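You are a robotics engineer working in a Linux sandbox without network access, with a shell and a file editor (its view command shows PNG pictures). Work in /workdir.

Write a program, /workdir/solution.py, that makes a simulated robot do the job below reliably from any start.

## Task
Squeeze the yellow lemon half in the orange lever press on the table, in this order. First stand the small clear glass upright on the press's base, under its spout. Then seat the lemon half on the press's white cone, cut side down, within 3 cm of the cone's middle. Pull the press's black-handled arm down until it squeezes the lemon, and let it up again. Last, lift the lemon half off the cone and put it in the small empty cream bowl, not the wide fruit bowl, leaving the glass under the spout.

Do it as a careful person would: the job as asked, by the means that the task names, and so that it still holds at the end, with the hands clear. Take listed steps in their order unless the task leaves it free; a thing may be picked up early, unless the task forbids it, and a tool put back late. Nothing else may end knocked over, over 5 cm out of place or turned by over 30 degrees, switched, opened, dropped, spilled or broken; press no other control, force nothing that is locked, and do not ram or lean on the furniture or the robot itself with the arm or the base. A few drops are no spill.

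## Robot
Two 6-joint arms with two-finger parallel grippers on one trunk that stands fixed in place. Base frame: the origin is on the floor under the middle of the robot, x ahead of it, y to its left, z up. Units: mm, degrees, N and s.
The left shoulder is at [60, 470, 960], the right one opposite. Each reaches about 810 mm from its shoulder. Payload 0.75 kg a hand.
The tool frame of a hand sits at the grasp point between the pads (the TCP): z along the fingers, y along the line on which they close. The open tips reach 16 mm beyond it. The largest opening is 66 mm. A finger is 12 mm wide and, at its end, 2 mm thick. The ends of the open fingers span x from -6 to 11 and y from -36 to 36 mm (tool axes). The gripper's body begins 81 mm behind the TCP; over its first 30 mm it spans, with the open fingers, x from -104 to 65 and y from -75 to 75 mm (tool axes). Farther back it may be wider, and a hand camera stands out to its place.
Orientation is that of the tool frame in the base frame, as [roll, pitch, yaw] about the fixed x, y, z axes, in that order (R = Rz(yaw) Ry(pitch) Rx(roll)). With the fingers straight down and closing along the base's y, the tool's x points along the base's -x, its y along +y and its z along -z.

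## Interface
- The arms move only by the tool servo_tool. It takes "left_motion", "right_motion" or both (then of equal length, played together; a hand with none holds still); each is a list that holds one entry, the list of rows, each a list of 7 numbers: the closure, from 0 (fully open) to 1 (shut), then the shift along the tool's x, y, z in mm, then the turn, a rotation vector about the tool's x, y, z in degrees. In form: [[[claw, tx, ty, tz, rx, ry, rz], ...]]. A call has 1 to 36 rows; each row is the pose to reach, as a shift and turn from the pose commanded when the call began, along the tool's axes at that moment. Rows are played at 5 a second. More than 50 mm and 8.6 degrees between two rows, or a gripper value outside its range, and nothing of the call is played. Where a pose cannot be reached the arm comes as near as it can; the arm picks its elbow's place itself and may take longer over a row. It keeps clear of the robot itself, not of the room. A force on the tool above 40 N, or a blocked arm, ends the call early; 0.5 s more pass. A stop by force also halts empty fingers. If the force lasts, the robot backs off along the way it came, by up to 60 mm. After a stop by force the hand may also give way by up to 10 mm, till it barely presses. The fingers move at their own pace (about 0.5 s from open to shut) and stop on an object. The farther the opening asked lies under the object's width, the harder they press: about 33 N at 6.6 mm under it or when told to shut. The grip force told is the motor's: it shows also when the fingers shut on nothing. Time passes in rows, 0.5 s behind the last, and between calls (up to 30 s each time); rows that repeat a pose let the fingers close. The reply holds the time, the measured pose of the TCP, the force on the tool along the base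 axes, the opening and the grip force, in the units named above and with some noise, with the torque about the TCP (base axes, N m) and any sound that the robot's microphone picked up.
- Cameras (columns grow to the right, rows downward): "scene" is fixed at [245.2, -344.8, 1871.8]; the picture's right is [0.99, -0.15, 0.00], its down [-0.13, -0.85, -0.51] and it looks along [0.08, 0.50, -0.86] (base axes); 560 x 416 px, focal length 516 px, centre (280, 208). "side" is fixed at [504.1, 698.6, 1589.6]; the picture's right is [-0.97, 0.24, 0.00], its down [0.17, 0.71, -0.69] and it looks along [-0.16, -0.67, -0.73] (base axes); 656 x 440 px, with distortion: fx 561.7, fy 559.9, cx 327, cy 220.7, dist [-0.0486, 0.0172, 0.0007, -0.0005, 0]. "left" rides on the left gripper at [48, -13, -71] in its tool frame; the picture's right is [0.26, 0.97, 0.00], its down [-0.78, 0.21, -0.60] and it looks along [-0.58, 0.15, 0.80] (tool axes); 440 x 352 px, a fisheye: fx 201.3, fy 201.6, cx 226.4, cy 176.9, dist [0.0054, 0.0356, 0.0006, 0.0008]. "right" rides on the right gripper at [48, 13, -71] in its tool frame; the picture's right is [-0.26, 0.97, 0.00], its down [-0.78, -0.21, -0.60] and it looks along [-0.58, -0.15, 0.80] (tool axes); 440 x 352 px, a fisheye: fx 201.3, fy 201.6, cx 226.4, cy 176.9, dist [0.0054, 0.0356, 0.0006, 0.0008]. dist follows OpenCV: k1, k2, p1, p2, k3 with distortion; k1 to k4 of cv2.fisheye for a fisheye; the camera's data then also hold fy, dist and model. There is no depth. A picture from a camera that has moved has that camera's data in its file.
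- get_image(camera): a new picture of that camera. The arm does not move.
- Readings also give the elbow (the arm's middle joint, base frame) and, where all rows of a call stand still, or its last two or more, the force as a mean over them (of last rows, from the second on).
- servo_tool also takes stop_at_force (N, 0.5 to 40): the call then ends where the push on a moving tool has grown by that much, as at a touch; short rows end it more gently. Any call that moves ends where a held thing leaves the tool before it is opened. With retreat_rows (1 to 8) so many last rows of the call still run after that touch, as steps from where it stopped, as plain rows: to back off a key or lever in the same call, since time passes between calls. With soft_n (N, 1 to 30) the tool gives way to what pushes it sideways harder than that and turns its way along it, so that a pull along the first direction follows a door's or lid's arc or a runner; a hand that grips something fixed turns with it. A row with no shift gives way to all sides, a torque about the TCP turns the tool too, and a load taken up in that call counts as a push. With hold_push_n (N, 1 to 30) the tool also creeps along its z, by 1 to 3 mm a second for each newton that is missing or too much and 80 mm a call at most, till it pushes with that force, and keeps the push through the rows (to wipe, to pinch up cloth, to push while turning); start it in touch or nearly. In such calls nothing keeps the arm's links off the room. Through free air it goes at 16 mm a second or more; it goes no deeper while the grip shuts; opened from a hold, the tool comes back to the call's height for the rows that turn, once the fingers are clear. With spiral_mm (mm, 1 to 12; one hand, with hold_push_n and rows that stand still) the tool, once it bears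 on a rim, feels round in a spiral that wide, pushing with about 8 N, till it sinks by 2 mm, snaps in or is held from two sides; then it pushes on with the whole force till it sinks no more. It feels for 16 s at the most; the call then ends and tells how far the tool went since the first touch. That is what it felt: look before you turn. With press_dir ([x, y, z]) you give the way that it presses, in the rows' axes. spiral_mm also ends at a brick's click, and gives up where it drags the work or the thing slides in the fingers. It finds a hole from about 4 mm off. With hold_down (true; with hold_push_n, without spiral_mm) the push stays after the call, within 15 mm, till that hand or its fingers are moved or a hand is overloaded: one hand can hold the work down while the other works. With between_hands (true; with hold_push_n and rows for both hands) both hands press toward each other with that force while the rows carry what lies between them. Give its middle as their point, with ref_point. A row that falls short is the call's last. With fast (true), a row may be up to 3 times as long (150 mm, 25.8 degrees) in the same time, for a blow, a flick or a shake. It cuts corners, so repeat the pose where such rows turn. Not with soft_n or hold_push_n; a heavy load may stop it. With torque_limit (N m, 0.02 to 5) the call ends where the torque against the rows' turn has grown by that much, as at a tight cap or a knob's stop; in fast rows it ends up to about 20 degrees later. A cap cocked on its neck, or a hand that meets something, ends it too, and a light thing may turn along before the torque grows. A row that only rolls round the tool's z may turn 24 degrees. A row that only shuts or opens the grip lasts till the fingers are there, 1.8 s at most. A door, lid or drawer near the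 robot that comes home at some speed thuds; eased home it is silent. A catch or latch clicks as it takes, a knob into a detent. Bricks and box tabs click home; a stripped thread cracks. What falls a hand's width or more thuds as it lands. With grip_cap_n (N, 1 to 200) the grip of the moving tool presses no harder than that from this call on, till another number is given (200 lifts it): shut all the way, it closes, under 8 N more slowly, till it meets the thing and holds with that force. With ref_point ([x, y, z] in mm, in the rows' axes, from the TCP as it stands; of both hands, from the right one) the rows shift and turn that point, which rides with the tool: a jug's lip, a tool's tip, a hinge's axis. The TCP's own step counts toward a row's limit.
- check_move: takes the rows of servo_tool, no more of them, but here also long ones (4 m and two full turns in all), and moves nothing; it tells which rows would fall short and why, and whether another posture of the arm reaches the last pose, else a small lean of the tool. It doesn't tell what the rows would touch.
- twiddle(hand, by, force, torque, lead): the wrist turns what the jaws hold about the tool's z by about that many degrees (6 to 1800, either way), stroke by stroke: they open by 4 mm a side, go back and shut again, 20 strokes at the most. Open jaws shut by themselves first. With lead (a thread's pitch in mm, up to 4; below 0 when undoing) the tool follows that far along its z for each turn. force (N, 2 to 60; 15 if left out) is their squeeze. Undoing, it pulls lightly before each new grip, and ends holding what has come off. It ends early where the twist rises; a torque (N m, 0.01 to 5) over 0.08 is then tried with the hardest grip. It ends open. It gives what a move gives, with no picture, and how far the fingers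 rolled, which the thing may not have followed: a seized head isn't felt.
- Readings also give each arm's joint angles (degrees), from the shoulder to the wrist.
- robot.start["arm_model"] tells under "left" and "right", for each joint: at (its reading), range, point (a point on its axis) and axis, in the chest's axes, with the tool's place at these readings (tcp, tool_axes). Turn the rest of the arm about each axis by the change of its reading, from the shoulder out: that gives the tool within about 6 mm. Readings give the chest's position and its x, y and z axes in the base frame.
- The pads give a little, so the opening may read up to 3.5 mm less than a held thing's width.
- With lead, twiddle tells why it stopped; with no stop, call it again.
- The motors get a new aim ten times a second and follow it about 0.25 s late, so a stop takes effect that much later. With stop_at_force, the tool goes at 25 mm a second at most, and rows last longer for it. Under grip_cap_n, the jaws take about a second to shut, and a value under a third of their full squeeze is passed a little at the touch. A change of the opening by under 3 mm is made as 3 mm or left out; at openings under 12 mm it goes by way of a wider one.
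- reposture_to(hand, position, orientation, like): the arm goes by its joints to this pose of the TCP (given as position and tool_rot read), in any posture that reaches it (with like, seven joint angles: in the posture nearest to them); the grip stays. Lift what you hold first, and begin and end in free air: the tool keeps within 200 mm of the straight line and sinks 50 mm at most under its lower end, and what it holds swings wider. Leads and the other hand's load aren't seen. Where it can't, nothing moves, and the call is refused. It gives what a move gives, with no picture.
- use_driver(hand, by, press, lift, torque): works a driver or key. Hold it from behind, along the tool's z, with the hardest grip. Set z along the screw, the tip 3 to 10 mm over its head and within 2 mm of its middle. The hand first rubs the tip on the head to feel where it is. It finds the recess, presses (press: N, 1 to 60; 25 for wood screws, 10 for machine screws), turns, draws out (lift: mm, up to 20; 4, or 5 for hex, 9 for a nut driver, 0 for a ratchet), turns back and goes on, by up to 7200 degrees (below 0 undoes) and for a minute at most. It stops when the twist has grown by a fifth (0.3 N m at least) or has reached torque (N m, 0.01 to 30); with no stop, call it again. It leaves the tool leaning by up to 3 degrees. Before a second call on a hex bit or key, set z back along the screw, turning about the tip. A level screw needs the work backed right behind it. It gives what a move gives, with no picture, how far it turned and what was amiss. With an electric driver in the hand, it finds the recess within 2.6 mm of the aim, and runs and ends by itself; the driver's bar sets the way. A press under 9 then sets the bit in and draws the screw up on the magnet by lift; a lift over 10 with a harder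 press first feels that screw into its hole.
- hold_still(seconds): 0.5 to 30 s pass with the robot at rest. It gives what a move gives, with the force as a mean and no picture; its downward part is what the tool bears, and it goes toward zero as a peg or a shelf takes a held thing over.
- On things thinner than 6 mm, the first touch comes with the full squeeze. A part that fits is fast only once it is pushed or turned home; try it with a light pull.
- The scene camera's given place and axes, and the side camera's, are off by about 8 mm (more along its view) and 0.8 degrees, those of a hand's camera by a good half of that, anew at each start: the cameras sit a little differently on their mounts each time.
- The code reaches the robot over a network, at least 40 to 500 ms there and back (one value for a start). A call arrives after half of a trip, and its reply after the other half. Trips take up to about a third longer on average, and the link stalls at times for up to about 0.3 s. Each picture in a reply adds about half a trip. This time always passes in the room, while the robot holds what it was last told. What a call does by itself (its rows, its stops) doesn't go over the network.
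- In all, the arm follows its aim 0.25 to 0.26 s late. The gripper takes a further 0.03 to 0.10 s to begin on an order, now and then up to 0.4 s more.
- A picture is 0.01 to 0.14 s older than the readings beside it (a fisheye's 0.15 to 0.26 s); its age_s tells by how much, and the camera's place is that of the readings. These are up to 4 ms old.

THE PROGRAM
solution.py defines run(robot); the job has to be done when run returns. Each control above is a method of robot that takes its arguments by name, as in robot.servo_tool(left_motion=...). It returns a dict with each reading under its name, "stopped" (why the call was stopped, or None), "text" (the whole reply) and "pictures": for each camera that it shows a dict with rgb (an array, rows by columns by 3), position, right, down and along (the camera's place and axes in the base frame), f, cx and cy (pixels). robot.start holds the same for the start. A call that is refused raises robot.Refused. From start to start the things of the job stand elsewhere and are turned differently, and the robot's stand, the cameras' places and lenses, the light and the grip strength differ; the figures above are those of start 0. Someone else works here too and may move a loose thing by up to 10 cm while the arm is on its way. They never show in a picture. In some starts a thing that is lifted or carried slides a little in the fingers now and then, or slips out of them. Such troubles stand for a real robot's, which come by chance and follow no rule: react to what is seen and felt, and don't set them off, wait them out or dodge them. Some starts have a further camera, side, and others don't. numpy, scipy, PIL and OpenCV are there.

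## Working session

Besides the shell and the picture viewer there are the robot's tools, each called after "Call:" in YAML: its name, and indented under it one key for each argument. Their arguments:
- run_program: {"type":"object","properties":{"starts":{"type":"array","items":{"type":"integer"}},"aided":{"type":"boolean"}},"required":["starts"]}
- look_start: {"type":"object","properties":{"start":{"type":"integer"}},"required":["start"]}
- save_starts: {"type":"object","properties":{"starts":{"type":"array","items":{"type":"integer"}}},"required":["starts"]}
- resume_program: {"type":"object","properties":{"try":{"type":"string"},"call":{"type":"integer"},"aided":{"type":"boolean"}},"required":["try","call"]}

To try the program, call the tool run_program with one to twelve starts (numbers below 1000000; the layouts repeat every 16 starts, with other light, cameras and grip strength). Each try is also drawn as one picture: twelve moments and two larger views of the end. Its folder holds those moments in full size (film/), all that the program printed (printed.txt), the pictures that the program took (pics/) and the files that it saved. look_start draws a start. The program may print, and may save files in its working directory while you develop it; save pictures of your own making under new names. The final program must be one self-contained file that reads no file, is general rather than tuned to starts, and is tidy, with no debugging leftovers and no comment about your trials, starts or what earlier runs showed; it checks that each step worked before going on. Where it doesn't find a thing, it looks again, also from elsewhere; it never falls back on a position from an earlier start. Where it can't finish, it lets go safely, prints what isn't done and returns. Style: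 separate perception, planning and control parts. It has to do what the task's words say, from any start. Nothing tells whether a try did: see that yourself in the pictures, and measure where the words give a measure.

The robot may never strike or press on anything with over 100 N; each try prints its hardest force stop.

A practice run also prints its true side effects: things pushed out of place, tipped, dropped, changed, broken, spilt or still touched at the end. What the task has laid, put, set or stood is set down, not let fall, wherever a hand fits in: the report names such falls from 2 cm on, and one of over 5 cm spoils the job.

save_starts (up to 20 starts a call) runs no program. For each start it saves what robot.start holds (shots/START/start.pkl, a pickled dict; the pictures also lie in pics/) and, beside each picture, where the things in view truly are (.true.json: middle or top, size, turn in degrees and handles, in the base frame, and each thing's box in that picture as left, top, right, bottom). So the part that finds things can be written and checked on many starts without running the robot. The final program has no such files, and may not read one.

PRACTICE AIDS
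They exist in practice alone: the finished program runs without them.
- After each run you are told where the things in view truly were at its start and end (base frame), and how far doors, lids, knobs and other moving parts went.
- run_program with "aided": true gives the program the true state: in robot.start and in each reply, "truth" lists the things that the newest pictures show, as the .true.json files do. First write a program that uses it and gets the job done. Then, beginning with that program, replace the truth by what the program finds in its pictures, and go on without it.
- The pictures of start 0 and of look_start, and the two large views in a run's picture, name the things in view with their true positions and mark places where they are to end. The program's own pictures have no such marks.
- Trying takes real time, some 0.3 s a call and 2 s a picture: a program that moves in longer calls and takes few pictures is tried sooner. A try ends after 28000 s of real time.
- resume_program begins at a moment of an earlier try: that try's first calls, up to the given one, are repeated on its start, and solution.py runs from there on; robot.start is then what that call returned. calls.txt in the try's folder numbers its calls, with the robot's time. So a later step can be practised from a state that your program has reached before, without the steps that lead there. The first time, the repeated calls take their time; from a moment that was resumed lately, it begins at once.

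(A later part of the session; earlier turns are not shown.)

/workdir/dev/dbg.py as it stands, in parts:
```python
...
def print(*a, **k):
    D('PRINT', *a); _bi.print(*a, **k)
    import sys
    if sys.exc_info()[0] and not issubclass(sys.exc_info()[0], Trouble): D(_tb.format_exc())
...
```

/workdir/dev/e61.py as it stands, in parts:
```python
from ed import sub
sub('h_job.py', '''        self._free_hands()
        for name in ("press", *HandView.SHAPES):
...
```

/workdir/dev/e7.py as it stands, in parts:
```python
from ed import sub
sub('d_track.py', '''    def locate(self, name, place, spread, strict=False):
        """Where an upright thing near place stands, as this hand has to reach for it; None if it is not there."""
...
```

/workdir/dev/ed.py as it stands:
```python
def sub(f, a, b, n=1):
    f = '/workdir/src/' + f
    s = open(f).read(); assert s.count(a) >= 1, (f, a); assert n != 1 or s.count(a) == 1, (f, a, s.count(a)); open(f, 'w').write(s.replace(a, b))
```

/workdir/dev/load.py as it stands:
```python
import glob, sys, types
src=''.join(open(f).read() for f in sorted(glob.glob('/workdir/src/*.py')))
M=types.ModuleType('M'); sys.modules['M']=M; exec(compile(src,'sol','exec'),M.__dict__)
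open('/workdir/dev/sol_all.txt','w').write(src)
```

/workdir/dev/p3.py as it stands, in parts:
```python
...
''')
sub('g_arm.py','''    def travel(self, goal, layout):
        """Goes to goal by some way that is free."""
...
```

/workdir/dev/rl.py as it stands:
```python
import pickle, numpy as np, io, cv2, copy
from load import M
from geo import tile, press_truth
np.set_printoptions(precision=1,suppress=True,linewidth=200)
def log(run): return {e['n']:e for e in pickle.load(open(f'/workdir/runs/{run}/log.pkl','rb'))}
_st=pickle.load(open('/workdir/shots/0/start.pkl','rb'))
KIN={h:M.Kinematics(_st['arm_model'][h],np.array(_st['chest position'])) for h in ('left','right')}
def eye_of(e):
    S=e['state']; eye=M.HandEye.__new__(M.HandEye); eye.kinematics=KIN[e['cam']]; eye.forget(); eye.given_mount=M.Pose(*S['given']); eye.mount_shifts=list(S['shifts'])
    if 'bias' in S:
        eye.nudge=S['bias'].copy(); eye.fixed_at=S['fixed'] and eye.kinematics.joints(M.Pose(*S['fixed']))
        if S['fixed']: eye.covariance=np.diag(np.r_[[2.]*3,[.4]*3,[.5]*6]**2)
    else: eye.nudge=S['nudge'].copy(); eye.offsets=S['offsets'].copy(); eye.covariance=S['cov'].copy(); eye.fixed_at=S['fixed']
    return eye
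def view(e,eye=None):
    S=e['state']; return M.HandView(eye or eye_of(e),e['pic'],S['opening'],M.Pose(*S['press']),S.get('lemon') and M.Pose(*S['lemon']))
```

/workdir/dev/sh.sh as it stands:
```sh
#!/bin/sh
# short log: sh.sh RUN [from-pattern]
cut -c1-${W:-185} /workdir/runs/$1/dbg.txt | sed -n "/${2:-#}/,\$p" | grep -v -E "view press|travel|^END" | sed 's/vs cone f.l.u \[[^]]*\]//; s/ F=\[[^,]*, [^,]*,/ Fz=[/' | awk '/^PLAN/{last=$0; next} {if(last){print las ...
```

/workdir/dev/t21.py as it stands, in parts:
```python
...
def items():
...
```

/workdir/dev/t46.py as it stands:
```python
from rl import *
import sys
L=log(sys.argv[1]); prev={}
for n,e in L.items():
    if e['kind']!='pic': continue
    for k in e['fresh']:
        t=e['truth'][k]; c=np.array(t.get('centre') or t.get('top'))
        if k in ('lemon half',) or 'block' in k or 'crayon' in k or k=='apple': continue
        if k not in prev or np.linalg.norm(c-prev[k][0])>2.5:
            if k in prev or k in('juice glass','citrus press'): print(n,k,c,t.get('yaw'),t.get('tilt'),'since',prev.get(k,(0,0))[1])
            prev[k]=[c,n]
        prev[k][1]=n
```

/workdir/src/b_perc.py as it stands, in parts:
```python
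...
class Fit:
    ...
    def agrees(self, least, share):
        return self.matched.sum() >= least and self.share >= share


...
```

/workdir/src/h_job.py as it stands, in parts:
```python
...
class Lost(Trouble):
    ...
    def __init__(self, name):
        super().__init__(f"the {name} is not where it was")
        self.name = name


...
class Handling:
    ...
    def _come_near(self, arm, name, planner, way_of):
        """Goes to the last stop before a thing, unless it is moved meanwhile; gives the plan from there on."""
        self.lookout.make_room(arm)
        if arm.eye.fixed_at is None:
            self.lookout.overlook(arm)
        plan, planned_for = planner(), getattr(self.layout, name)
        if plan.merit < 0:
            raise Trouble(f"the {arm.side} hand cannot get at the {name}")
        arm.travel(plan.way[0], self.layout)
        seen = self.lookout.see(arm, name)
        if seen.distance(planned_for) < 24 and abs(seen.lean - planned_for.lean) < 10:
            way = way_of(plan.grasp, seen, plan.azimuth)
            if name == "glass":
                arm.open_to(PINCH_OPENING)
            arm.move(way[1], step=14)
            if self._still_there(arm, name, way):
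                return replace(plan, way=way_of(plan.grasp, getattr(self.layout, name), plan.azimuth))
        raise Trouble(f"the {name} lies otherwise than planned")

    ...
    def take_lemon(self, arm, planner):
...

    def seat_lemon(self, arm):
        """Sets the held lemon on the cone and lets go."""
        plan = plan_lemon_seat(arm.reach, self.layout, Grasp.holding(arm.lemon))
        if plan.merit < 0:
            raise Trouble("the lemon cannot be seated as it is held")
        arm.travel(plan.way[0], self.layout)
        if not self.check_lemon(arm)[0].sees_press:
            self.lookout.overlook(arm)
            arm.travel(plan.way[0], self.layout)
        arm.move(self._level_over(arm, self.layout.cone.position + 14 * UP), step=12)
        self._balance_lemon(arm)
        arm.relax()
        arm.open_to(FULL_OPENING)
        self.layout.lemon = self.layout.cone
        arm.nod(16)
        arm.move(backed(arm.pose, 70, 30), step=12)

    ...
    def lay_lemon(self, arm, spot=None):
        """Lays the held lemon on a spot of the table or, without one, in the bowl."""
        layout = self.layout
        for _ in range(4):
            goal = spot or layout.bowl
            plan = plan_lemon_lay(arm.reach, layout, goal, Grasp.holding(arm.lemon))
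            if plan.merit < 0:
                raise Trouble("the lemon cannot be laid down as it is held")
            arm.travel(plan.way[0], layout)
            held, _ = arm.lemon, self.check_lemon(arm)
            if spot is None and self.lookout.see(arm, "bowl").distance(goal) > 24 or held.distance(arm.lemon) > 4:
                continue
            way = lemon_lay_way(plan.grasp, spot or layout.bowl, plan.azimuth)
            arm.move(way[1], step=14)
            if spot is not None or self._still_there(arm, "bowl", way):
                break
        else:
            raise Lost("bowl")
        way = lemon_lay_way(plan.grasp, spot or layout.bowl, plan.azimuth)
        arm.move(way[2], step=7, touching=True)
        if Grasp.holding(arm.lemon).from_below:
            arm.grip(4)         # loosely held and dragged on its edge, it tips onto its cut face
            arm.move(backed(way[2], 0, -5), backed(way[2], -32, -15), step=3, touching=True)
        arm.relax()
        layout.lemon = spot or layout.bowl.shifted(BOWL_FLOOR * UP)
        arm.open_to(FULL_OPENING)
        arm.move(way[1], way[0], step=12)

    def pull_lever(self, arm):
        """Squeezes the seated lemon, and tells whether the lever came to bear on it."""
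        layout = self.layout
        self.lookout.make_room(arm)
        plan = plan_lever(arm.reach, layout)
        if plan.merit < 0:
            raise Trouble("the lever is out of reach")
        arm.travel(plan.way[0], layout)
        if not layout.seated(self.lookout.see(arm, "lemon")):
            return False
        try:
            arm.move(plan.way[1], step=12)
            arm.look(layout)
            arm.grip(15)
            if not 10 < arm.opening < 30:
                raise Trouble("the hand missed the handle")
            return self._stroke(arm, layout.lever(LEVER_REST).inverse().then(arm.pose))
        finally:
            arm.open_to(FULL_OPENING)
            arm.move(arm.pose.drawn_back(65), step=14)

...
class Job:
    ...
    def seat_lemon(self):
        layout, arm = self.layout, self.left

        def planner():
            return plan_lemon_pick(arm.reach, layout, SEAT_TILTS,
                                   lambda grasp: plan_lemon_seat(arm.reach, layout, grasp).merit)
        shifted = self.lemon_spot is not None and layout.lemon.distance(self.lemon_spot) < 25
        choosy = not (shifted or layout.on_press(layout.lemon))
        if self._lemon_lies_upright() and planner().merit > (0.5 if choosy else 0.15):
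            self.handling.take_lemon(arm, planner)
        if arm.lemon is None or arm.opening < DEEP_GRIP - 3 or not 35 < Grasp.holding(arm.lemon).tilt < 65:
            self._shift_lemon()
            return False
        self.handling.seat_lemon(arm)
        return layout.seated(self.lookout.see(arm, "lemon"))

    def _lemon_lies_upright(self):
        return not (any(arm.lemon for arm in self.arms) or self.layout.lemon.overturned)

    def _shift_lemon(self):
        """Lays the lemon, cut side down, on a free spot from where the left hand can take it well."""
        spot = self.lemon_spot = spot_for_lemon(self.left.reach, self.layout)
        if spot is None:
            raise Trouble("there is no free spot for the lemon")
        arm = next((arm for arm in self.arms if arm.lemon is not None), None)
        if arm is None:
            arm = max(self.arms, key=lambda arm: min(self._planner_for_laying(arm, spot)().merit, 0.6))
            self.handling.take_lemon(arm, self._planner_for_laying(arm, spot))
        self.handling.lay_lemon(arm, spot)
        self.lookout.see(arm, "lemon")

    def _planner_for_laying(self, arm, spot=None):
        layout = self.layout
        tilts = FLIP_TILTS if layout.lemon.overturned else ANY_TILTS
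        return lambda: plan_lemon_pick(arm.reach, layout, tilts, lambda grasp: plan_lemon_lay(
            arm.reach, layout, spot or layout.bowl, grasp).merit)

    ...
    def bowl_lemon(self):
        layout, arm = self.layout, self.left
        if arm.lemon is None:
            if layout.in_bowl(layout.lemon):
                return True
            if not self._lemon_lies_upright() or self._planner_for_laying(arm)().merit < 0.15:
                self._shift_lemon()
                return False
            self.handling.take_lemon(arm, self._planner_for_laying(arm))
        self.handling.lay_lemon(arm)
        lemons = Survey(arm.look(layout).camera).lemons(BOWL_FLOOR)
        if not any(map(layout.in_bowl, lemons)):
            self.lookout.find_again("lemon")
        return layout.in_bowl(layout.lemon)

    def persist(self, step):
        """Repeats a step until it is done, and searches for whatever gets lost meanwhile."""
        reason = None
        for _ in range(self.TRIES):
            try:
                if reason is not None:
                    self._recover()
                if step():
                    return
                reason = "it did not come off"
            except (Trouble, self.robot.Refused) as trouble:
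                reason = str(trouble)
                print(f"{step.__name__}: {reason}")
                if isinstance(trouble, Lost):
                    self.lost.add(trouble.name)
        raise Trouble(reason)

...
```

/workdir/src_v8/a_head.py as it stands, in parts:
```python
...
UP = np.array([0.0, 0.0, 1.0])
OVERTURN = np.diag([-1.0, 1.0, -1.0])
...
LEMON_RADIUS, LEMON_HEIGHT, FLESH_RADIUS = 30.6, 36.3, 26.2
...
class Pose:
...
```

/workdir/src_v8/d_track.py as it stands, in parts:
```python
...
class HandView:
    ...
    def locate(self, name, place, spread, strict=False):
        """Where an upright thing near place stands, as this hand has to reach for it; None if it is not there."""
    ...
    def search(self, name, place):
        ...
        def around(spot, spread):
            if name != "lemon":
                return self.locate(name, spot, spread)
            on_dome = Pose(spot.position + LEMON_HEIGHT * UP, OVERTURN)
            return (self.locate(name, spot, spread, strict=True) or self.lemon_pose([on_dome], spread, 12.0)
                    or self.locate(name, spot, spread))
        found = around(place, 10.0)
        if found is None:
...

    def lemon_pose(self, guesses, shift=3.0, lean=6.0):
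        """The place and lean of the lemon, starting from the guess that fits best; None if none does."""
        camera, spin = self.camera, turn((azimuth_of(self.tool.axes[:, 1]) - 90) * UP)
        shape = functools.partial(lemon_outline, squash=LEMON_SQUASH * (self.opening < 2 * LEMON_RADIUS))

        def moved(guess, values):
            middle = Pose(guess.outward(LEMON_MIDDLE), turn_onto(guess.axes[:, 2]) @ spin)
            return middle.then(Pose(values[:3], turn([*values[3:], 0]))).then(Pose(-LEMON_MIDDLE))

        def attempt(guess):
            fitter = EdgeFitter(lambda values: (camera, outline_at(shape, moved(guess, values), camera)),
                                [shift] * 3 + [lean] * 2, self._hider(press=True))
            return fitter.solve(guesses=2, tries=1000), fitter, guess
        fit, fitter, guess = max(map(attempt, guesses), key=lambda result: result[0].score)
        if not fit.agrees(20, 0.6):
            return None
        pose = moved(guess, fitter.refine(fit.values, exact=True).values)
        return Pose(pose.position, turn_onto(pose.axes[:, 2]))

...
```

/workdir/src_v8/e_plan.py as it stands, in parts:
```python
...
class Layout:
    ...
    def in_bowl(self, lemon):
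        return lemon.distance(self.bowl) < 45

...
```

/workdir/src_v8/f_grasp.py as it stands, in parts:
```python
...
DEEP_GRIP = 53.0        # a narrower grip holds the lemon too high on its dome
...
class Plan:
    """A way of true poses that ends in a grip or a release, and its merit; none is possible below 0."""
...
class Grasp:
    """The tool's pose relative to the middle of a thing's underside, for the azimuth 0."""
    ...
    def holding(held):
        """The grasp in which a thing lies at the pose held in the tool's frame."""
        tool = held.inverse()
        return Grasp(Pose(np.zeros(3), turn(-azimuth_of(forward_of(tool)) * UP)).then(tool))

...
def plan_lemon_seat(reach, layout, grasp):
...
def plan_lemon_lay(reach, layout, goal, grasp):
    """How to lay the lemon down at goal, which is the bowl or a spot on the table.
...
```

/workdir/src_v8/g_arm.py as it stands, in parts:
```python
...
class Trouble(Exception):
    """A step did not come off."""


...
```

```bash
cd /workdir; dev/sh.sh 026_start331 | cut -c1-200 | head -110; python3 dev/t46.py 026_start331
```

```text
  #1 picture scene
     locate glass 0/0 shift=[0. 0. 0.] -> None | true [487.0, -121.0, 790.0] tilt 0
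     locate lemon 22/23 shift=[ 3.4 -4.6  0.1] -> [426.4 -48.6 745. ] | true [417.0, -28.0, 763.0] tilt 0 err [-7.4 -5.4  0. ]
     locate bowl 48/48 shift=[-5.5 -0.7  1.6] -> [466.8 247.9 745. ] | true [464.0, 261.0, 771.0] tilt 0 err [-5.4  0.8 -0.3]
STEP stand_glass
PLAN plan_glass_pick 0.69 tilt 46 y 32 az -30
     locate glass 47/77 shift=[10.9 -1.7 -0.5] -> [ 513.  -132.7  745. ] | true [487.0, -121.0, 790.0] tilt 0 err [6.7 1.1 0. ]
  #6 t=24.6 l _come_near.open_to r3 p=[434.5, -59.8, 909.3] Fz=[ 4.4] w=29.9 gf=0.0  
  #7 t=26.7 l _come_near.move r7 p=[493.2, -84.3, 874.4] Fz=[ 2.1] w=29.9 gf=0.1  
     locate glass 35/56 shift=[-0.9 -1.3  1.6] -> [ 512.1 -134.   745. ] | true [487.0, -121.0, 790.0] tilt 0 err [ 5.8 -0.2  0. ]
PLAN plan_glass_carry 0.68 tilt 46 y 32 az -20
  #9 t=29.2 l carry_glass.move r6 p=[501.1, -94.9, 834.3] Fz=[ 5.2] w=29.9 gf=0.2  
  #10 t=31.7 l carry_glass.grip r6 p=[502.9, -95.9, 836.2] Fz=[ 4.3] w=7.6 gf=22.7  
  #11 t=34.2 l carry_glass.move r9 p=[502.4, -91.7, 884.1] Fz=[ -10.1] w=6.8 gf=24.6  
  #13 t=39.0 l carry_glass.move r19 p=[322.6, 21.1, 878.4] Fz=[ -7.9] w=6.1 gf=26.3  
  #15 t=41.5 l carry_glass.move r6 p=[321.9, 24.1, 837.7] Fz=[ 3.5] w=6.1 gf=26.2  
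  #17 t=43.1 l carry_glass.move r2 p=[325.3, 24.7, 841.7] Fz=[ -10.0] w=6.1 gf=26.6  
  #19 t=45.9 l _stand_glass.move r7 p=[326.5, 22.4, 833.3] Fz=[ 11.6] w=6.1 gf=26.5  
  #20 t=46.8 l _stand_glass.relax r1 p=[326.9, 22.4, 833.8] Fz=[ -1.8] w=6.1 gf=26.5  
  #21 t=48.3 l _stand_glass.open_to r3 p=[326.6, 21.7, 834.7] Fz=[ -3.0] w=17.3 gf=0.0  
  #22 t=50.6 l _stand_glass.move r8 p=[286.7, 37.7, 878.1] Fz=[ -7.2] w=17.3 gf=0.0  
  #23 t=52.2 l _stand_glass.open_to r3 p=[286.0, 39.0, 877.7] Fz=[ -5.4] w=65.9 gf=0.1  
  #24 t=53.7 l carry_glass.move r4 p=[248.2, 53.2, 903.4] Fz=[ -5.8] w=65.9 gf=0.1  
     locate glass 52/76 shift=[ 1.8 -6.7 -0.1] -> [345.7 -31.3 745. ] | true [327.0, -12.0, 790.0] tilt 0 err [ 2.4 -1.7  0. ]
STEP stand_glass
PLAN plan_glass_pick 0.55 tilt 46 y 32 az 30
     locate glass 58/76 shift=[-0.9  2.1  0.6] -> [344.8 -29.2 745. ] | true [327.0, -12.0, 790.0] tilt 0 err [1.6 0.4 0. ]
  #28 t=71.4 l _come_near.open_to r3 p=[241.8, -22.1, 901.2] Fz=[ 0.5] w=30.6 gf=0.1  
  #29 t=73.3 l _come_near.move r6 p=[293.2, 9.6, 866.4] Fz=[ -3.9] w=30.6 gf=0.1  
     locate glass 36/57 shift=[ 1.  -1.2  0.6] -> [345.7 -30.4 745. ] | true [327.0, -12.0, 790.0] tilt 0 err [ 2.5 -0.8  0. ]
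PLAN plan_glass_carry 0.55 tilt 46 y 32 az 30
  #31 t=76.1 l carry_glass.move r6 p=[305.7, 15.0, 825.7] Fz=[ 5.1] w=30.6 gf=0.0  
  #32 t=78.6 l carry_glass.grip r6 p=[306.0, 16.0, 825.1] Fz=[ 5.2] w=8.3 gf=21.6  
  #33 t=80.5 l carry_glass.move r6 p=[304.8, 15.5, 853.3] Fz=[ -8.7] w=7.6 gf=23.5  
  #35 t=84.5 l carry_glass.move r12 p=[355.5, 128.1, 857.9] Fz=[ -9.1] w=7.6 gf=23.5  
  #37 t=86.2 l carry_glass.move r2 p=[356.0, 128.4, 855.4] Fz=[ 2.9] w=7.6 gf=22.9  
  #39 t=88.9 l carry_glass.move r7 p=[398.5, 127.5, 855.7] Fz=[ 2.3] w=7.6 gf=23.3  
  #41 t=91.6 l _stand_glass.move r7 p=[398.9, 127.1, 840.6] Fz=[ 6.6] w=7.6 gf=23.3  
  #42 t=92.5 l _stand_glass.relax r1 p=[399.2, 127.2, 840.7] Fz=[ -2.6] w=7.6 gf=23.4  
  #43 t=94.0 l _stand_glass.open_to r3 p=[399.8, 127.3, 841.6] Fz=[ -2.0] w=16.6 gf=0.9  
  #44 t=96.2 l _stand_glass.move r8 p=[361.6, 109.8, 885.0] Fz=[ -8.2] w=16.6 gf=0.1  
  #45 t=97.9 l _stand_glass.open_to r3 p=[361.2, 109.2, 885.9] Fz=[ -8.3] w=65.5 gf=0.2  
  #46 t=99.4 l carry_glass.move r4 p=[326.2, 89.7, 910.4] Fz=[ -8.1] w=65.5 gf=0.1  
     locate glass 61/76 shift=[-1.2 -3.9  0.2] -> [433.9  80.2 760.5] | true [418.0, 94.0, 806.0] tilt 0 err [ 2.9  1.1 -0.5]
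STEP seat_lemon
PLAN plan_lemon_pick 0.72 tilt 44 y 0 az 10
     locate lemon 55/55 shift=[-1.3  2.1  0.4] -> [425.1 -46.4 745. ] | true [357.0, -47.0, 763.0] tilt 0 err [51.4 15.8  0. ]
  #50 t=106.1 l _come_near.move r6 p=[376.7, -35.4, 795.0] Fz=[ 5.8] w=65.5 gf=0.0  
     locate lemon 0/53 shift=[0. 0. 0.] -> None | true [328.0, -57.0, 763.0] tilt 0
  #52 t=108.6 l _still_there.move r6 p=[346.3, -40.3, 845.8] Fz=[ -6.4] w=65.5 gf=0.0  
     locate lemon 0/55 shift=[0. 0. 0.] -> None | true [328.0, -57.0, 763.0] tilt 0
     lemon_pose x1 7/54 None | true [328.0, -57.0, 763.0] tilt 0
     locate lemon 0/55 shift=[0. 0. 0.] -> None | true [328.0, -57.0, 763.0] tilt 0
     locate lemon 20/20 shift=[-16.7  -6.    0. ] -> None | true [328.0, -57.0, 763.0] tilt 0
     lemon_pose x1 22/32 held [ 79.3 -14.1  48.9] lean f/l [7.3 0.9]  | true [328.0, -57.0, 763.0] tilt 0 err [  5.1   0.4 -23.9]
PRINT seat_lemon: the lemon lies otherwise than planned
STEP seat_lemon
STEP _shift_lemon
PLAN plan_lemon_pick -1.00
PRINT seat_lemon: the left hand cannot get at the lemon
STEP seat_lemon
STEP _shift_lemon
PLAN plan_lemon_pick -1.00
PRINT seat_lemon: the left hand cannot get at the lemon
STEP seat_lemon
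STEP _shift_lemon
PLAN plan_lemon_pick -1.00
PRINT seat_lemon: the left hand cannot get at the lemon
STEP seat_lemon
STEP _shift_lemon
PLAN plan_lemon_pick -1.00
PRINT seat_lemon: the left hand cannot get at the lemon
STEP seat_lemon
STEP _shift_lemon
PLAN plan_lemon_pick -1.00
PRINT seat_lemon: the left hand cannot get at the lemon
STEP seat_lemon
STEP _shift_lemon
PLAN plan_lemon_pick -1.00
PRINT seat_lemon: the left hand cannot get at the lemon
STEP seat_lemon
STEP _shift_lemon
PLAN plan_lemon_pick -1.00
PRINT seat_lemon: the left hand cannot get at the lemon
STEP seat_lemon
STEP _shift_lemon
PLAN plan_lemon_pick -1.00
PRINT seat_lemon: the left hand cannot get at the lemon
STEP seat_lemon
STEP _shift_lemon
PLAN plan_lemon_pick -1.00
PRINT seat_lemon: the left hand cannot get at the lemon
STEP seat_lemon
STEP _shift_lemon
PLAN plan_lemon_pick -1.00
PRINT seat_lemon: the left hand cannot get at the lemon
STEP seat_lemon
STEP _shift_lemon
PLAN plan_lemon_pick -1.00
PRINT seat_lemon: the left hand cannot get at the lemon
PRINT Not done: seat the lemon half on the cone; squeeze the lemon half; put the lemon half in the small bowl; leave the glass under the spout (the left hand cannot get at the lemon).
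1 citrus press [501. 100. 858.] -90.0 0 since 0
1 juice glass [ 487. -121.  790.] -175.0 0 since 0
12 juice glass [ 486. -118.  838.] 180.0 2 since 8
14 juice glass [317. -10. 836.] -168.0 6 since 12
16 juice glass [316.  -7. 796.] -168.0 5 since 14
18 juice glass [321.  -7. 801.] -167.0 6 since 16
25 juice glass [327. -12. 790.] -163.0 0 since 18
34 juice glass [323. -14. 821.] -166.0 5 since 30
36 juice glass [375.  97. 825.] -166.0 6 since 34
40 juice glass [418.  97. 823.] -166.0 6 since 38
47 juice glass [418.  94. 806.] -167.0 0 since 40
```

View /workdir/runs/026_start331/film.png

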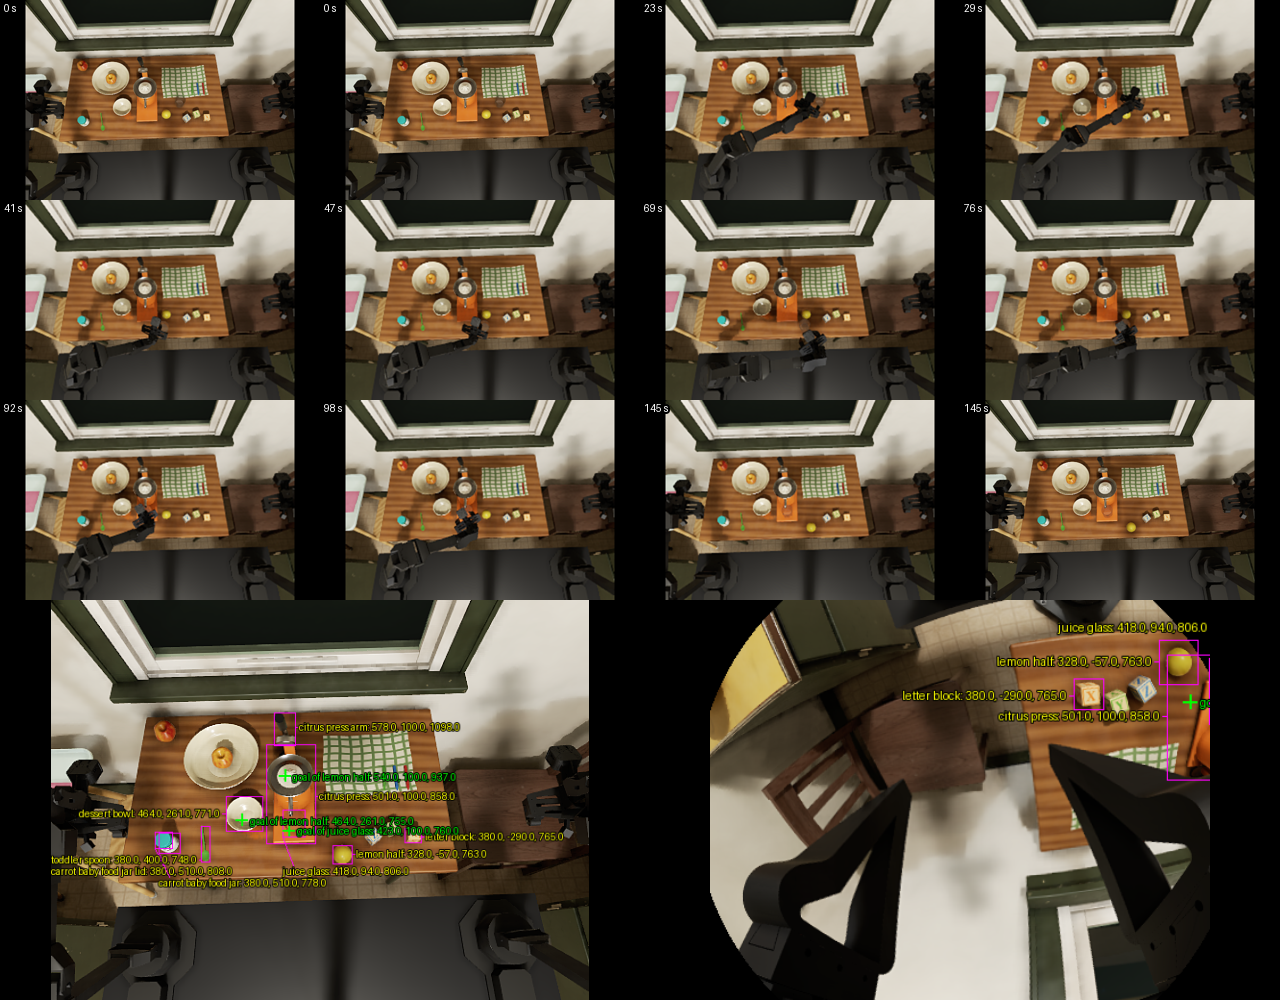

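```bash
cd /workdir; cat dev/t48.py; cat dev/t13.py; cat dev/rl.py; cat dev/vw.py
```

```text
from t13 import *
for s in map(int,sys.argv[1:]):
    st,lay,R=setup(s); r=R['left']; o=f'{s}:'; t=time.time()
    sv=M.Survey(M.Camera(st['pictures']['scene'])); lk=M.Lookout(None,[]); lk.layout=lay; pr=sv.press(); lk._note_table(sv,lay.press.position-pr.position)
    def go(name,a,b,held=None):
        global o
        room,pts=(M.Room(lay),M.hand_points(66)) if held is None else (M.Room(lay,('lemon',)),np.r_[M.hand_points(57),held.outward(M.LEMON_POINTS)])
        w=r.free_way(r.joints(a),b,room,pts)
        if w is None: o+=f' {name} NONE'; return
        c,cl=r.clearances(w,room,pts); o+=f' {name} {len(w)}/{len(r.joint_way([w[0],w[-1]]))} c{c[0]:.0f},{c.min():.0f},{c[-1]:.0f}'+(f' cl{cl.min():.0f}' if cl.min()<5 else '')+' |'
    home=rd(st,'left'); ov=M.overlook_pose(r,lay.press.position); go('ov',home,ov)
    p=M.plan_glass_pick(r,lay,lay.stand); here=ov
    if p.merit>0:
        go('glass',ov,p.way[0]); c=M.plan_glass_carry(r,lay,lay.stand,p.grasp,p.way[-1]); here=M.backed(c.way[-1].drawn_back(60),40,25)
    lay.glass=lay.stand
    p=M.plan_lemon_pick(r,lay,M.SEAT_TILTS,lambda g:M.plan_lemon_seat(r,lay,g).merit)
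    if p.merit>0:
        go('lemon',here,p.way[0]); c=M.plan_lemon_seat(r,lay,p.grasp); go('seat',p.way[-1].shifted(30*M.UP),c.way[0],p.grasp.tool.inverse()); here=M.backed(c.way[-1],70,46)
    lay.lemon=lay.cone; og=M.overlook_pose(r,lay.stand.position); go('og',here,og)
    p=M.plan_lever(r,lay); go('lever',og,p.way[0]); here=p.way[0]
    p=M.plan_lemon_pick(r,lay,M.ANY_TILTS,lambda g:M.plan_lemon_lay(r,lay,lay.bowl,g).merit); go('off',here,p.way[0])
    c=M.plan_lemon_lay(r,lay,lay.bowl,p.grasp); go('bowl',p.way[-1].shifted(30*M.UP),c.way[0],p.grasp.tool.inverse())
    lay.lemon=lay.bowl; go('og',c.way[0],og); go('home',og,home)
    print(o,f'[{time.time()-t:.0f}s]',flush=True)
from geo import start, tile, Rot, press_truth
import numpy as np, pickle, sys, time
from load import M
np.set_printoptions(precision=0,suppress=True,linewidth=200)
def rd(r,h): return M.Pose(np.array(r[h+'_position'],float),Rot.from_euler('xyz',r[h+'_tool_rot'],degrees=True).as_matrix())
def setup(s):
    st,T=start(s); c,a=press_truth(T); f=lambda n:M.Pose(np.r_[T[n]['centre'][:2],745.])
    lay=M.Layout(M.Pose(np.r_[c,745.],M.turn([0,0,np.degrees(a)])),f('juice glass'),f('lemon half'),f('dessert bowl'))
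    R={h:M.Reach(M.HandEye(M.Kinematics(st['arm_model'][h],np.array(st['chest position'])),rd(st,h),st['pictures'][h])) for h in ('left','right')}
    return st,lay,R
if __name__=='__main__':
  for s in map(int,sys.argv[1:]):
    st,lay,R=setup(s); t=time.time(); o=f'{s}'
    for h in R:
        p=M.plan_glass_pick(R[h],lay,lay.stand)
        if p.merit>0: c=M.plan_glass_carry(R[h],lay,lay.stand,p.grasp,p.way[-1]); o+=f' {h[0]} {p.merit:.2f} t{p.grasp.tilt:.0f} s{np.sign(p.grasp.tool.position[1]):.0f} az{p.azimuth:.0f}>{c.azimuth:.0f} z{c.way[0].position[2]:.0f}'
        if p.merit>.4: break
    o+=f' [{time.time()-t:.1f}s]'; lay.glass=lay.stand; r=R['left']
    p=M.plan_lemon_pick(r,lay,M.Job.SEAT_TILTS,lambda g:M.plan_lemon_seat(r,lay,g).merit)
    if p.merit>0: c=M.plan_lemon_seat(r,lay,p.grasp); o+=f' | lemon {p.merit:.2f} t{p.grasp.tilt:.0f} az{p.azimuth:.0f}>{c.azimuth:.0f} ({c.merit:.2f})'
    lay.lemon=lay.cone; p=M.plan_lever(r,lay); o+=f' | lever {p.merit:.2f} [{time.time()-t:.1f}s]'
    p=M.plan_lemon_pick(r,lay,M.Job.ANY_TILTS,lambda g:M.plan_lemon_lay(r,lay,lay.bowl,g).merit)
    if p.merit>0: c=M.plan_lemon_lay(r,lay,lay.bowl,p.grasp); o+=f' | off {p.merit:.2f} t{p.grasp.tilt:.0f} az{p.azimuth:.0f} bowl {c.merit:.2f} t{c.grasp.tilt:.0f} drop {M.lowest_release(p.grasp,c.grasp.tilt,True)[1]}'
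    print(o,f'[{time.time()-t:.1f}s]',flush=True)
import pickle, numpy as np, io, cv2, copy
from load import M
from geo import tile, press_truth
np.set_printoptions(precision=1,suppress=True,linewidth=200)
def log(run): return {e['n']:e for e in pickle.load(open(f'/workdir/runs/{run}/log.pkl','rb'))}
_st=pickle.load(open('/workdir/shots/0/start.pkl','rb'))
KIN={h:M.Kinematics(_st['arm_model'][h],np.array(_st['chest position'])) for h in ('left','right')}
def eye_of(e):
    S=e['state']; eye=M.HandEye.__new__(M.HandEye); eye.kinematics=KIN[e['cam']]; eye.forget(); eye.given_mount=M.Pose(*S['given']); eye.mount_shifts=list(S['shifts'])
    if 'bias' in S:
        eye.nudge=S['bias'].copy(); eye.fixed_at=S['fixed'] and eye.kinematics.joints(M.Pose(*S['fixed']))
        if S['fixed']: eye.covariance=np.diag(np.r_[[2.]*3,[.4]*3,[.5]*6]**2)
    else: eye.nudge=S['nudge'].copy(); eye.offsets=S['offsets'].copy(); eye.covariance=S['cov'].copy(); eye.fixed_at=S['fixed']
    return eye
def view(e,eye=None):
    S=e['state']; return M.HandView(eye or eye_of(e),e['pic'],S['opening'],M.Pose(*S['press']),S.get('lemon') and M.Pose(*S['lemon']))
import pickle, sys, numpy as np, cv2
sys.path.insert(0,'/workdir/dev')
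from geo import tile
run=sys.argv[1]; L=pickle.load(open(f'/workdir/runs/{run}/log.pkl','rb')); want=[int(x) for x in sys.argv[4:]]; k=float(sys.argv[3]); ims=[]
for e in L:
    if e['kind']!='pic' or (want and e['n'] not in want): continue
    im=cv2.resize(np.asarray(e['pic']['rgb']),None,fx=k,fy=k,interpolation=cv2.INTER_CUBIC)
    for uv,sh,ma,_ in e.get('fits',[]):
        for p,s,m in zip((uv+0.5)*k-0.5,sh,ma):
            if s: cv2.circle(im,tuple(np.round(p*16).astype(int)),int(13*k),(0,255,0) if m else (255,0,255),-1,cv2.LINE_AA,4)
    if e['cam'] in('left','right'): im=np.ascontiguousarray(im[::-1,::-1])
    cv2.putText(im,str(e['n']),(5,22),0,0.7,(255,255,0),2); ims.append(im)
tile(ims,int(sys.argv[2]),'/workdir/v/m.png')
```

```bash
cd /workdir; python3 dev/vw.py 026_start331 3 1.0 49 51 53; cat dev/t46.py
```

```text
from rl import *
import sys
L=log(sys.argv[1]); prev={}
for n,e in L.items():
    if e['kind']!='pic': continue
    for k in e['fresh']:
        t=e['truth'][k]; c=np.array(t.get('centre') or t.get('top'))
        if k in ('lemon half',) or 'block' in k or 'crayon' in k or k=='apple': continue
        if k not in prev or np.linalg.norm(c-prev[k][0])>2.5:
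            if k in prev or k in('juice glass','citrus press'): print(n,k,c,t.get('yaw'),t.get('tilt'),'since',prev.get(k,(0,0))[1])
            prev[k]=[c,n]
        prev[k][1]=n
```

View /workdir/v/m.png

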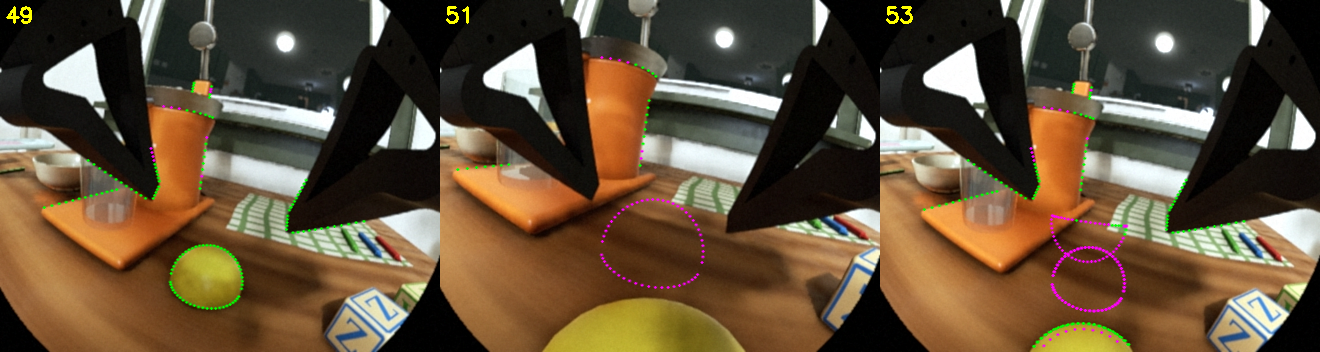

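```bash
cd /workdir/dev; cat > e62.py <<'EOF'
from ed import sub
sub('d_track.py', '''            on_dome = Pose(spot.position + LEMON_HEIGHT * UP, OVERTURN)
            return (self.locate(name, spot, spread, strict=True) or self.lemon_pose([on_dome], spread, 12.0)
                    or self.locate(name, spot, spread))
''', '''            return (self.locate(name, spot, spread, strict=True) or self._lemon_on_dome(spot, spread)
                    or self.locate(name, spot, spread))
''')
sub('d_track.py', '''    def lemon_pose(self, guesses, shift=3.0, lean=6.0):
''', '''    def _lemon_on_dome(self, place, spread):
        """The lemon with its cut face up, if much of it shows and it rests on what is at place."""
        expected = Pose(place.position + LEMON_HEIGHT * UP, OVERTURN)
        seen = self.lemon_pose([expected], spread, 12.0, least=45)
        return seen if seen is not None and abs(seen.position[2] - expected.position[2]) < 10 else None

    def lemon_pose(self, guesses, shift=3.0, lean=6.0, least=20):
''')
sub('d_track.py', '''        if not fit.agrees(20, 0.6):
''', '''        if not fit.agrees(least, 0.6):
''')
sub('g_arm.py', '''    """A step did not come off."""
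''', '''    """A step did not come off; name tells the thing that has to be searched for anew, if any."""

    def __init__(self, reason, name=None):
        super().__init__(reason)
        self.name = name
''')
sub('h_job.py', '''        super().__init__(f"the {name} is not where it was")
        self.name = name
''', '''        super().__init__(f"the {name} is not where it was", name)
''')
sub('h_job.py', '''raise Trouble(f"the {arm.side} hand cannot get at the {name}")''', '''raise Trouble(f"the {arm.side} hand cannot get at the {name}", name)''')
sub('h_job.py', '''raise Trouble("there is no free spot for the lemon")''', '''raise Trouble("there is no free spot for the lemon", "lemon")''')
sub('h_job.py', '''raise Trouble("the lemon cannot be laid down as it is held")''', '''raise Trouble("the lemon cannot be laid down as it is held", None if spot else "bowl")''')
sub('h_job.py', '''raise Trouble("the lever is out of reach")''', '''raise Trouble("the lever is out of reach", "glass")''')
sub('h_job.py', '''                if isinstance(trouble, Lost):
                    self.lost.add(trouble.name)
''', '''                self.lost.add(getattr(trouble, "name", None))
''')
EOF
PYTHONPATH=. python3 e62.py; cd ..; python3 dev/lint.py; grep -n "raise Trouble" src/*.py
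```

```text
unused ['_', 'run']
src/g_arm.py:81:                raise Trouble(f"the {self.side} arm was stopped: {reply['stopped']}")
src/g_arm.py:86:            raise Trouble("a pose is out of reach")
src/g_arm.py:109:            raise Trouble("there is no free way")
src/h_job.py:39:        raise Trouble("the press was not found")
src/h_job.py:100:        raise Trouble("the press was not found")
src/h_job.py:136:            raise Trouble(f"the {name} was not found")
src/h_job.py:187:            raise Trouble(f"the {arm.side} hand cannot get at the {name}", name)
src/h_job.py:197:        raise Trouble(f"the {name} lies otherwise than planned")
src/h_job.py:215:            raise Trouble("the glass cannot be carried from where it stands")
src/h_job.py:293:            raise Trouble("the lemon cannot be seated as it is held")
src/h_job.py:333:        raise Trouble("the lemon could not be centred on the cone")
src/h_job.py:342:                raise Trouble("the lemon cannot be laid down as it is held", None if spot else "bowl")
src/h_job.py:369:            raise Trouble("the lever is out of reach", "glass")
src/h_job.py:378:                raise Trouble("the hand missed the handle")
src/h_job.py:484:            raise Trouble("there is no free spot for the lemon", "lemon")
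src/h_job.py:535:        raise Trouble(reason)
```

```bash
cd /workdir/dev; cat > e63.py <<'EOF'
from ed import sub
sub('h_job.py', '''raise Trouble("the lever is out of reach", "glass")''', '''raise Trouble("the lever is out of reach")''')
sub('h_job.py', '''    def seat_lemon(self, arm):
        """Sets the held lemon on the cone and lets go."""
        plan = plan_lemon_seat(arm.reach, self.layout, Grasp.holding(arm.lemon))
        if plan.merit < 0:
            raise Trouble("the lemon cannot be seated as it is held")
''', '''    def seat_lemon(self, arm, plan):
        """Sets the held lemon on the cone and lets go."""
''')
sub('h_job.py', '''        if arm.lemon is None or arm.opening < DEEP_GRIP - 3 or not 35 < Grasp.holding(arm.lemon).tilt < 65:
            self._shift_lemon()
            return False
        self.handling.seat_lemon(arm)
''', '''        well_held = arm.lemon is not None and arm.opening > DEEP_GRIP - 3 and 35 < Grasp.holding(arm.lemon).tilt < 65
        plan = plan_lemon_seat(arm.reach, layout, Grasp.holding(arm.lemon)) if well_held else Plan()
        if plan.merit < 0:
            self._shift_lemon()
            return False
        self.handling.seat_lemon(arm, plan)
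''')
sub('h_job.py', '''        if arm.lemon is None:
            if layout.in_bowl(layout.lemon):
                return True
            if not self._lemon_lies_upright() or self._planner_for_laying(arm)().merit < 0.15:
                self._shift_lemon()
                return False
            self.handling.take_lemon(arm, self._planner_for_laying(arm))
        self.handling.lay_lemon(arm)
''', '''        if arm.lemon is None and layout.in_bowl(layout.lemon):
            return True
        if self._lemon_lies_upright() and self._planner_for_laying(arm)().merit > 0.15:
            self.handling.take_lemon(arm, self._planner_for_laying(arm))
        if arm.lemon is None or plan_lemon_lay(arm.reach, layout, layout.bowl, Grasp.holding(arm.lemon)).merit < 0:
            self._shift_lemon()
            return False
        self.handling.lay_lemon(arm)
''')
EOF
PYTHONPATH=. python3 e63.py; cd ..; python3 dev/lint.py; cat dev/load.py; cat dev/geo.py | head -60; python3 - <<'EOF'
import pickle,glob,numpy as np
# natural moves seen so far
for d in sorted(glob.glob('/workdir/runs/0*_start*/log.pkl')):
    if int(d.split('/')[-2][:3])<12: continue
    try: L=pickle.load(open(d,'rb'))
    except Exception: continue
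    prev={}; w={'left':66,'right':66}; held=False
    for e in L:
        if e['kind']=='move':
            if min(e['read']['left_grip_width'],e['read']['right_grip_width'])<63 and max(e['read']['left_grip_force'],e['read']['right_grip_force'])>8: prev={k:v for k,v in prev.items() if k=='dessert bowl'}
            continue
        if max(e['read']['left_grip_force'],e['read']['right_grip_force'])>8: fresh=[k for k in e.get('fresh',[]) if k=='dessert bowl']
        else: fresh=e.get('fresh',[])
        for k in fresh:
            if k not in('juice glass','lemon half','dessert bowl'): continue
            c=np.array(e['truth'][k]['centre'])
            if k in prev and np.linalg.norm(c-prev[k])>20 and abs(c[2]-prev[k][2])<20: print(d.split('/')[-2],e['n'],k,prev[k],c-prev[k],round(np.linalg.norm(c-prev[k])))
            prev[k]=c
EOF
```

```text
unused ['_', 'run']
import glob, sys, types
src=''.join(open(f).read() for f in sorted(glob.glob('/workdir/src/*.py')))
M=types.ModuleType('M'); sys.modules['M']=M; exec(compile(src,'sol','exec'),M.__dict__)
open('/workdir/dev/sol_all.txt','w').write(src)
import numpy as np, cv2, pickle, json, glob
from scipy.spatial.transform import Rotation as Rot
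np.set_printoptions(precision=1, suppress=True, linewidth=200)
class Cam:
    def __init__(s, pic):
        s.rgb=pic['rgb']; s.p=np.array(pic['position'],float)
        R=np.array([pic['right'],pic['down'],pic['along']],float).T
        u,_,vt=np.linalg.svd(R); s.R=u@vt
        s.fx=pic['f']; s.fy=pic.get('fy',pic['f']); s.cx=pic['cx']; s.cy=pic['cy']; s.model=pic.get('model'); s.d=np.array(pic.get('dist',[0]*5),float)
    def proj(s,P):
        q=(np.asarray(P,float)-s.p)@s.R
        if s.model=='fisheye':
            r=np.hypot(q[...,0],q[...,1])+1e-9; t=np.arctan2(r,q[...,2]); t2=t*t; k=s.d
            m=t*(1+t2*(k[0]+t2*(k[1]+t2*(k[2]+t2*k[3]))))/r
            x,y=q[...,0]*m,q[...,1]*m
        else:
            x,y=q[...,0]/q[...,2],q[...,1]/q[...,2]; k=s.d; r2=x*x+y*y; m=1+r2*(k[0]+r2*(k[1]+r2*k[4]))
            x,y=x*m+2*k[2]*x*y+k[3]*(r2+2*x*x), y*m+k[2]*(r2+2*y*y)+2*k[3]*x*y
        return np.stack([s.fx*x+s.cx,s.fy*y+s.cy],-1)
    def ray(s,uv):
        uv=np.asarray(uv,float); x=(uv[...,0]-s.cx)/s.fx; y=(uv[...,1]-s.cy)/s.fy; k=s.d
        if s.model=='fisheye':
            rd=np.hypot(x,y)+1e-9; t=rd.copy()
            for _ in range(20):
                t2=t*t; t=0.5*t+0.5*rd/(1+t2*(k[0]+t2*(k[1]+t2*(k[2]+t2*k[3]))))
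            q=np.stack([x/rd*np.sin(t),y/rd*np.sin(t),np.cos(t)],-1)
        else:
            a,b=x.copy(),y.copy()
            for _ in range(10):
                r2=a*a+b*b; m=1+r2*(k[0]+r2*(k[1]+r2*k[4]))
                a,b=(x-2*k[2]*a*b-k[3]*(r2+2*a*a))/m,(y-k[2]*(r2+2*b*b)-2*k[3]*a*b)/m
            q=np.stack([a,b,np.ones_like(a)],-1); q/=np.linalg.norm(q,axis=-1,keepdims=True)
        return q@s.R.T
    def onz(s,uv,z):
        d=s.ray(uv); return s.p+d*((z-s.p[2])/d[...,2])[...,None]
def circ(c,r,z,n=48):
    a=np.linspace(0,2*np.pi,n+1); return np.c_[c[0]+r*np.cos(a),c[1]+r*np.sin(a),np.full(n+1,z,float)]
def seg(a,b,n=12): return np.linspace(a,b,n)
def press_truth(T):
    pv=np.array(T['citrus press arm']['pivot'][:2]); st=np.array(T['juice spout stand']['top'][:2])
    u=(pv-st)/np.linalg.norm(pv-st); return (pv-82*u+st+117*u)/2, np.arctan2(u[1],u[0])
def toW(P,c,a):
    P=np.asarray(P,float); R=Rot.from_euler('z',a).as_matrix(); return P@R.T+[c[0],c[1],0]
def start(s):
    st=pickle.load(open(f'/workdir/shots/{s}/start.pkl','rb')); T={}
    for f in glob.glob(f'/workdir/shots/{s}/pics/*.true.json'):
        for t in json.load(open(f))['things']: T[t['name']]=t
    return st,T
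def draw(cam,curves,k=2,col=(0,255,255),img=None):
    if img is None: img=cv2.resize(cam.rgb,None,fx=k,fy=k,interpolation=cv2.INTER_CUBIC)
    for c in curves:
        uv=(cam.proj(c)+0.5)*k-0.5
        if np.abs(uv).max()<1e4: cv2.polylines(img,[np.round(uv*16).astype(np.int32)],False,col,1,cv2.LINE_AA,4)
    return img
def tile(ims,cols,out):
    H=max(i.shape[0] for i in ims); W=max(i.shape[1] for i in ims); rows=(len(ims)+cols-1)//cols
    m=np.zeros((H*rows,W*cols,3),np.uint8)
    for k,i in enumerate(ims): m[k//cols*H:k//cols*H+i.shape[0],k%cols*W:k%cols*W+i.shape[1]]=i if i.ndim==3 else i[...,None]
    cv2.imwrite(out,m[...,::-1])
013_start4 8 juice glass [420. -39. 790.] [-20. -23.   0.] 30
014_start12 27 juice glass [419. 111. 806.] [  0. -30.   0.] 30
014_start15 29 lemon half [291.  87. 763.] [13. 94.  0.] 95
014_start7 33 lemon half [295.  44. 763.] [-21.  -6.   0.] 22
015_start23 8 juice glass [408.  29. 790.] [-35.  54.   0.] 64
015_start30 27 juice glass [482. 259. 806.] [24. 19.  0.] 31
019_start32 44 lemon half [370. -57. 763.] [-82.  -4.   0.] 82
019_start36 28 lemon half [316. -77. 763.] [-49.  15.   0.] 51
021_start3 36 lemon half [387.  -6. 763.] [22. -5.  1.] 23
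025_start202 8 juice glass [475. -80. 790.] [-4. 59.  0.] 59
025_start206 8 juice glass [419.  82. 790.] [-96. -15.   0.] 97
026_start320 28 juice glass [368. 102. 806.] [ 27. -13.   0.] 30
026_start325 8 juice glass [463. -63. 790.] [-78.   6.   0.] 78
026_start327 8 juice glass [408.  29. 790.] [-27.  13.   0.] 30
026_start328 27 lemon half [339. -33. 763.] [88. 47.  0.] 100
026_start331 49 lemon half [417. -28. 763.] [-60. -19.   0.] 63
026_start331 51 lemon half [357. -47. 763.] [-29. -10.   0.] 31
```

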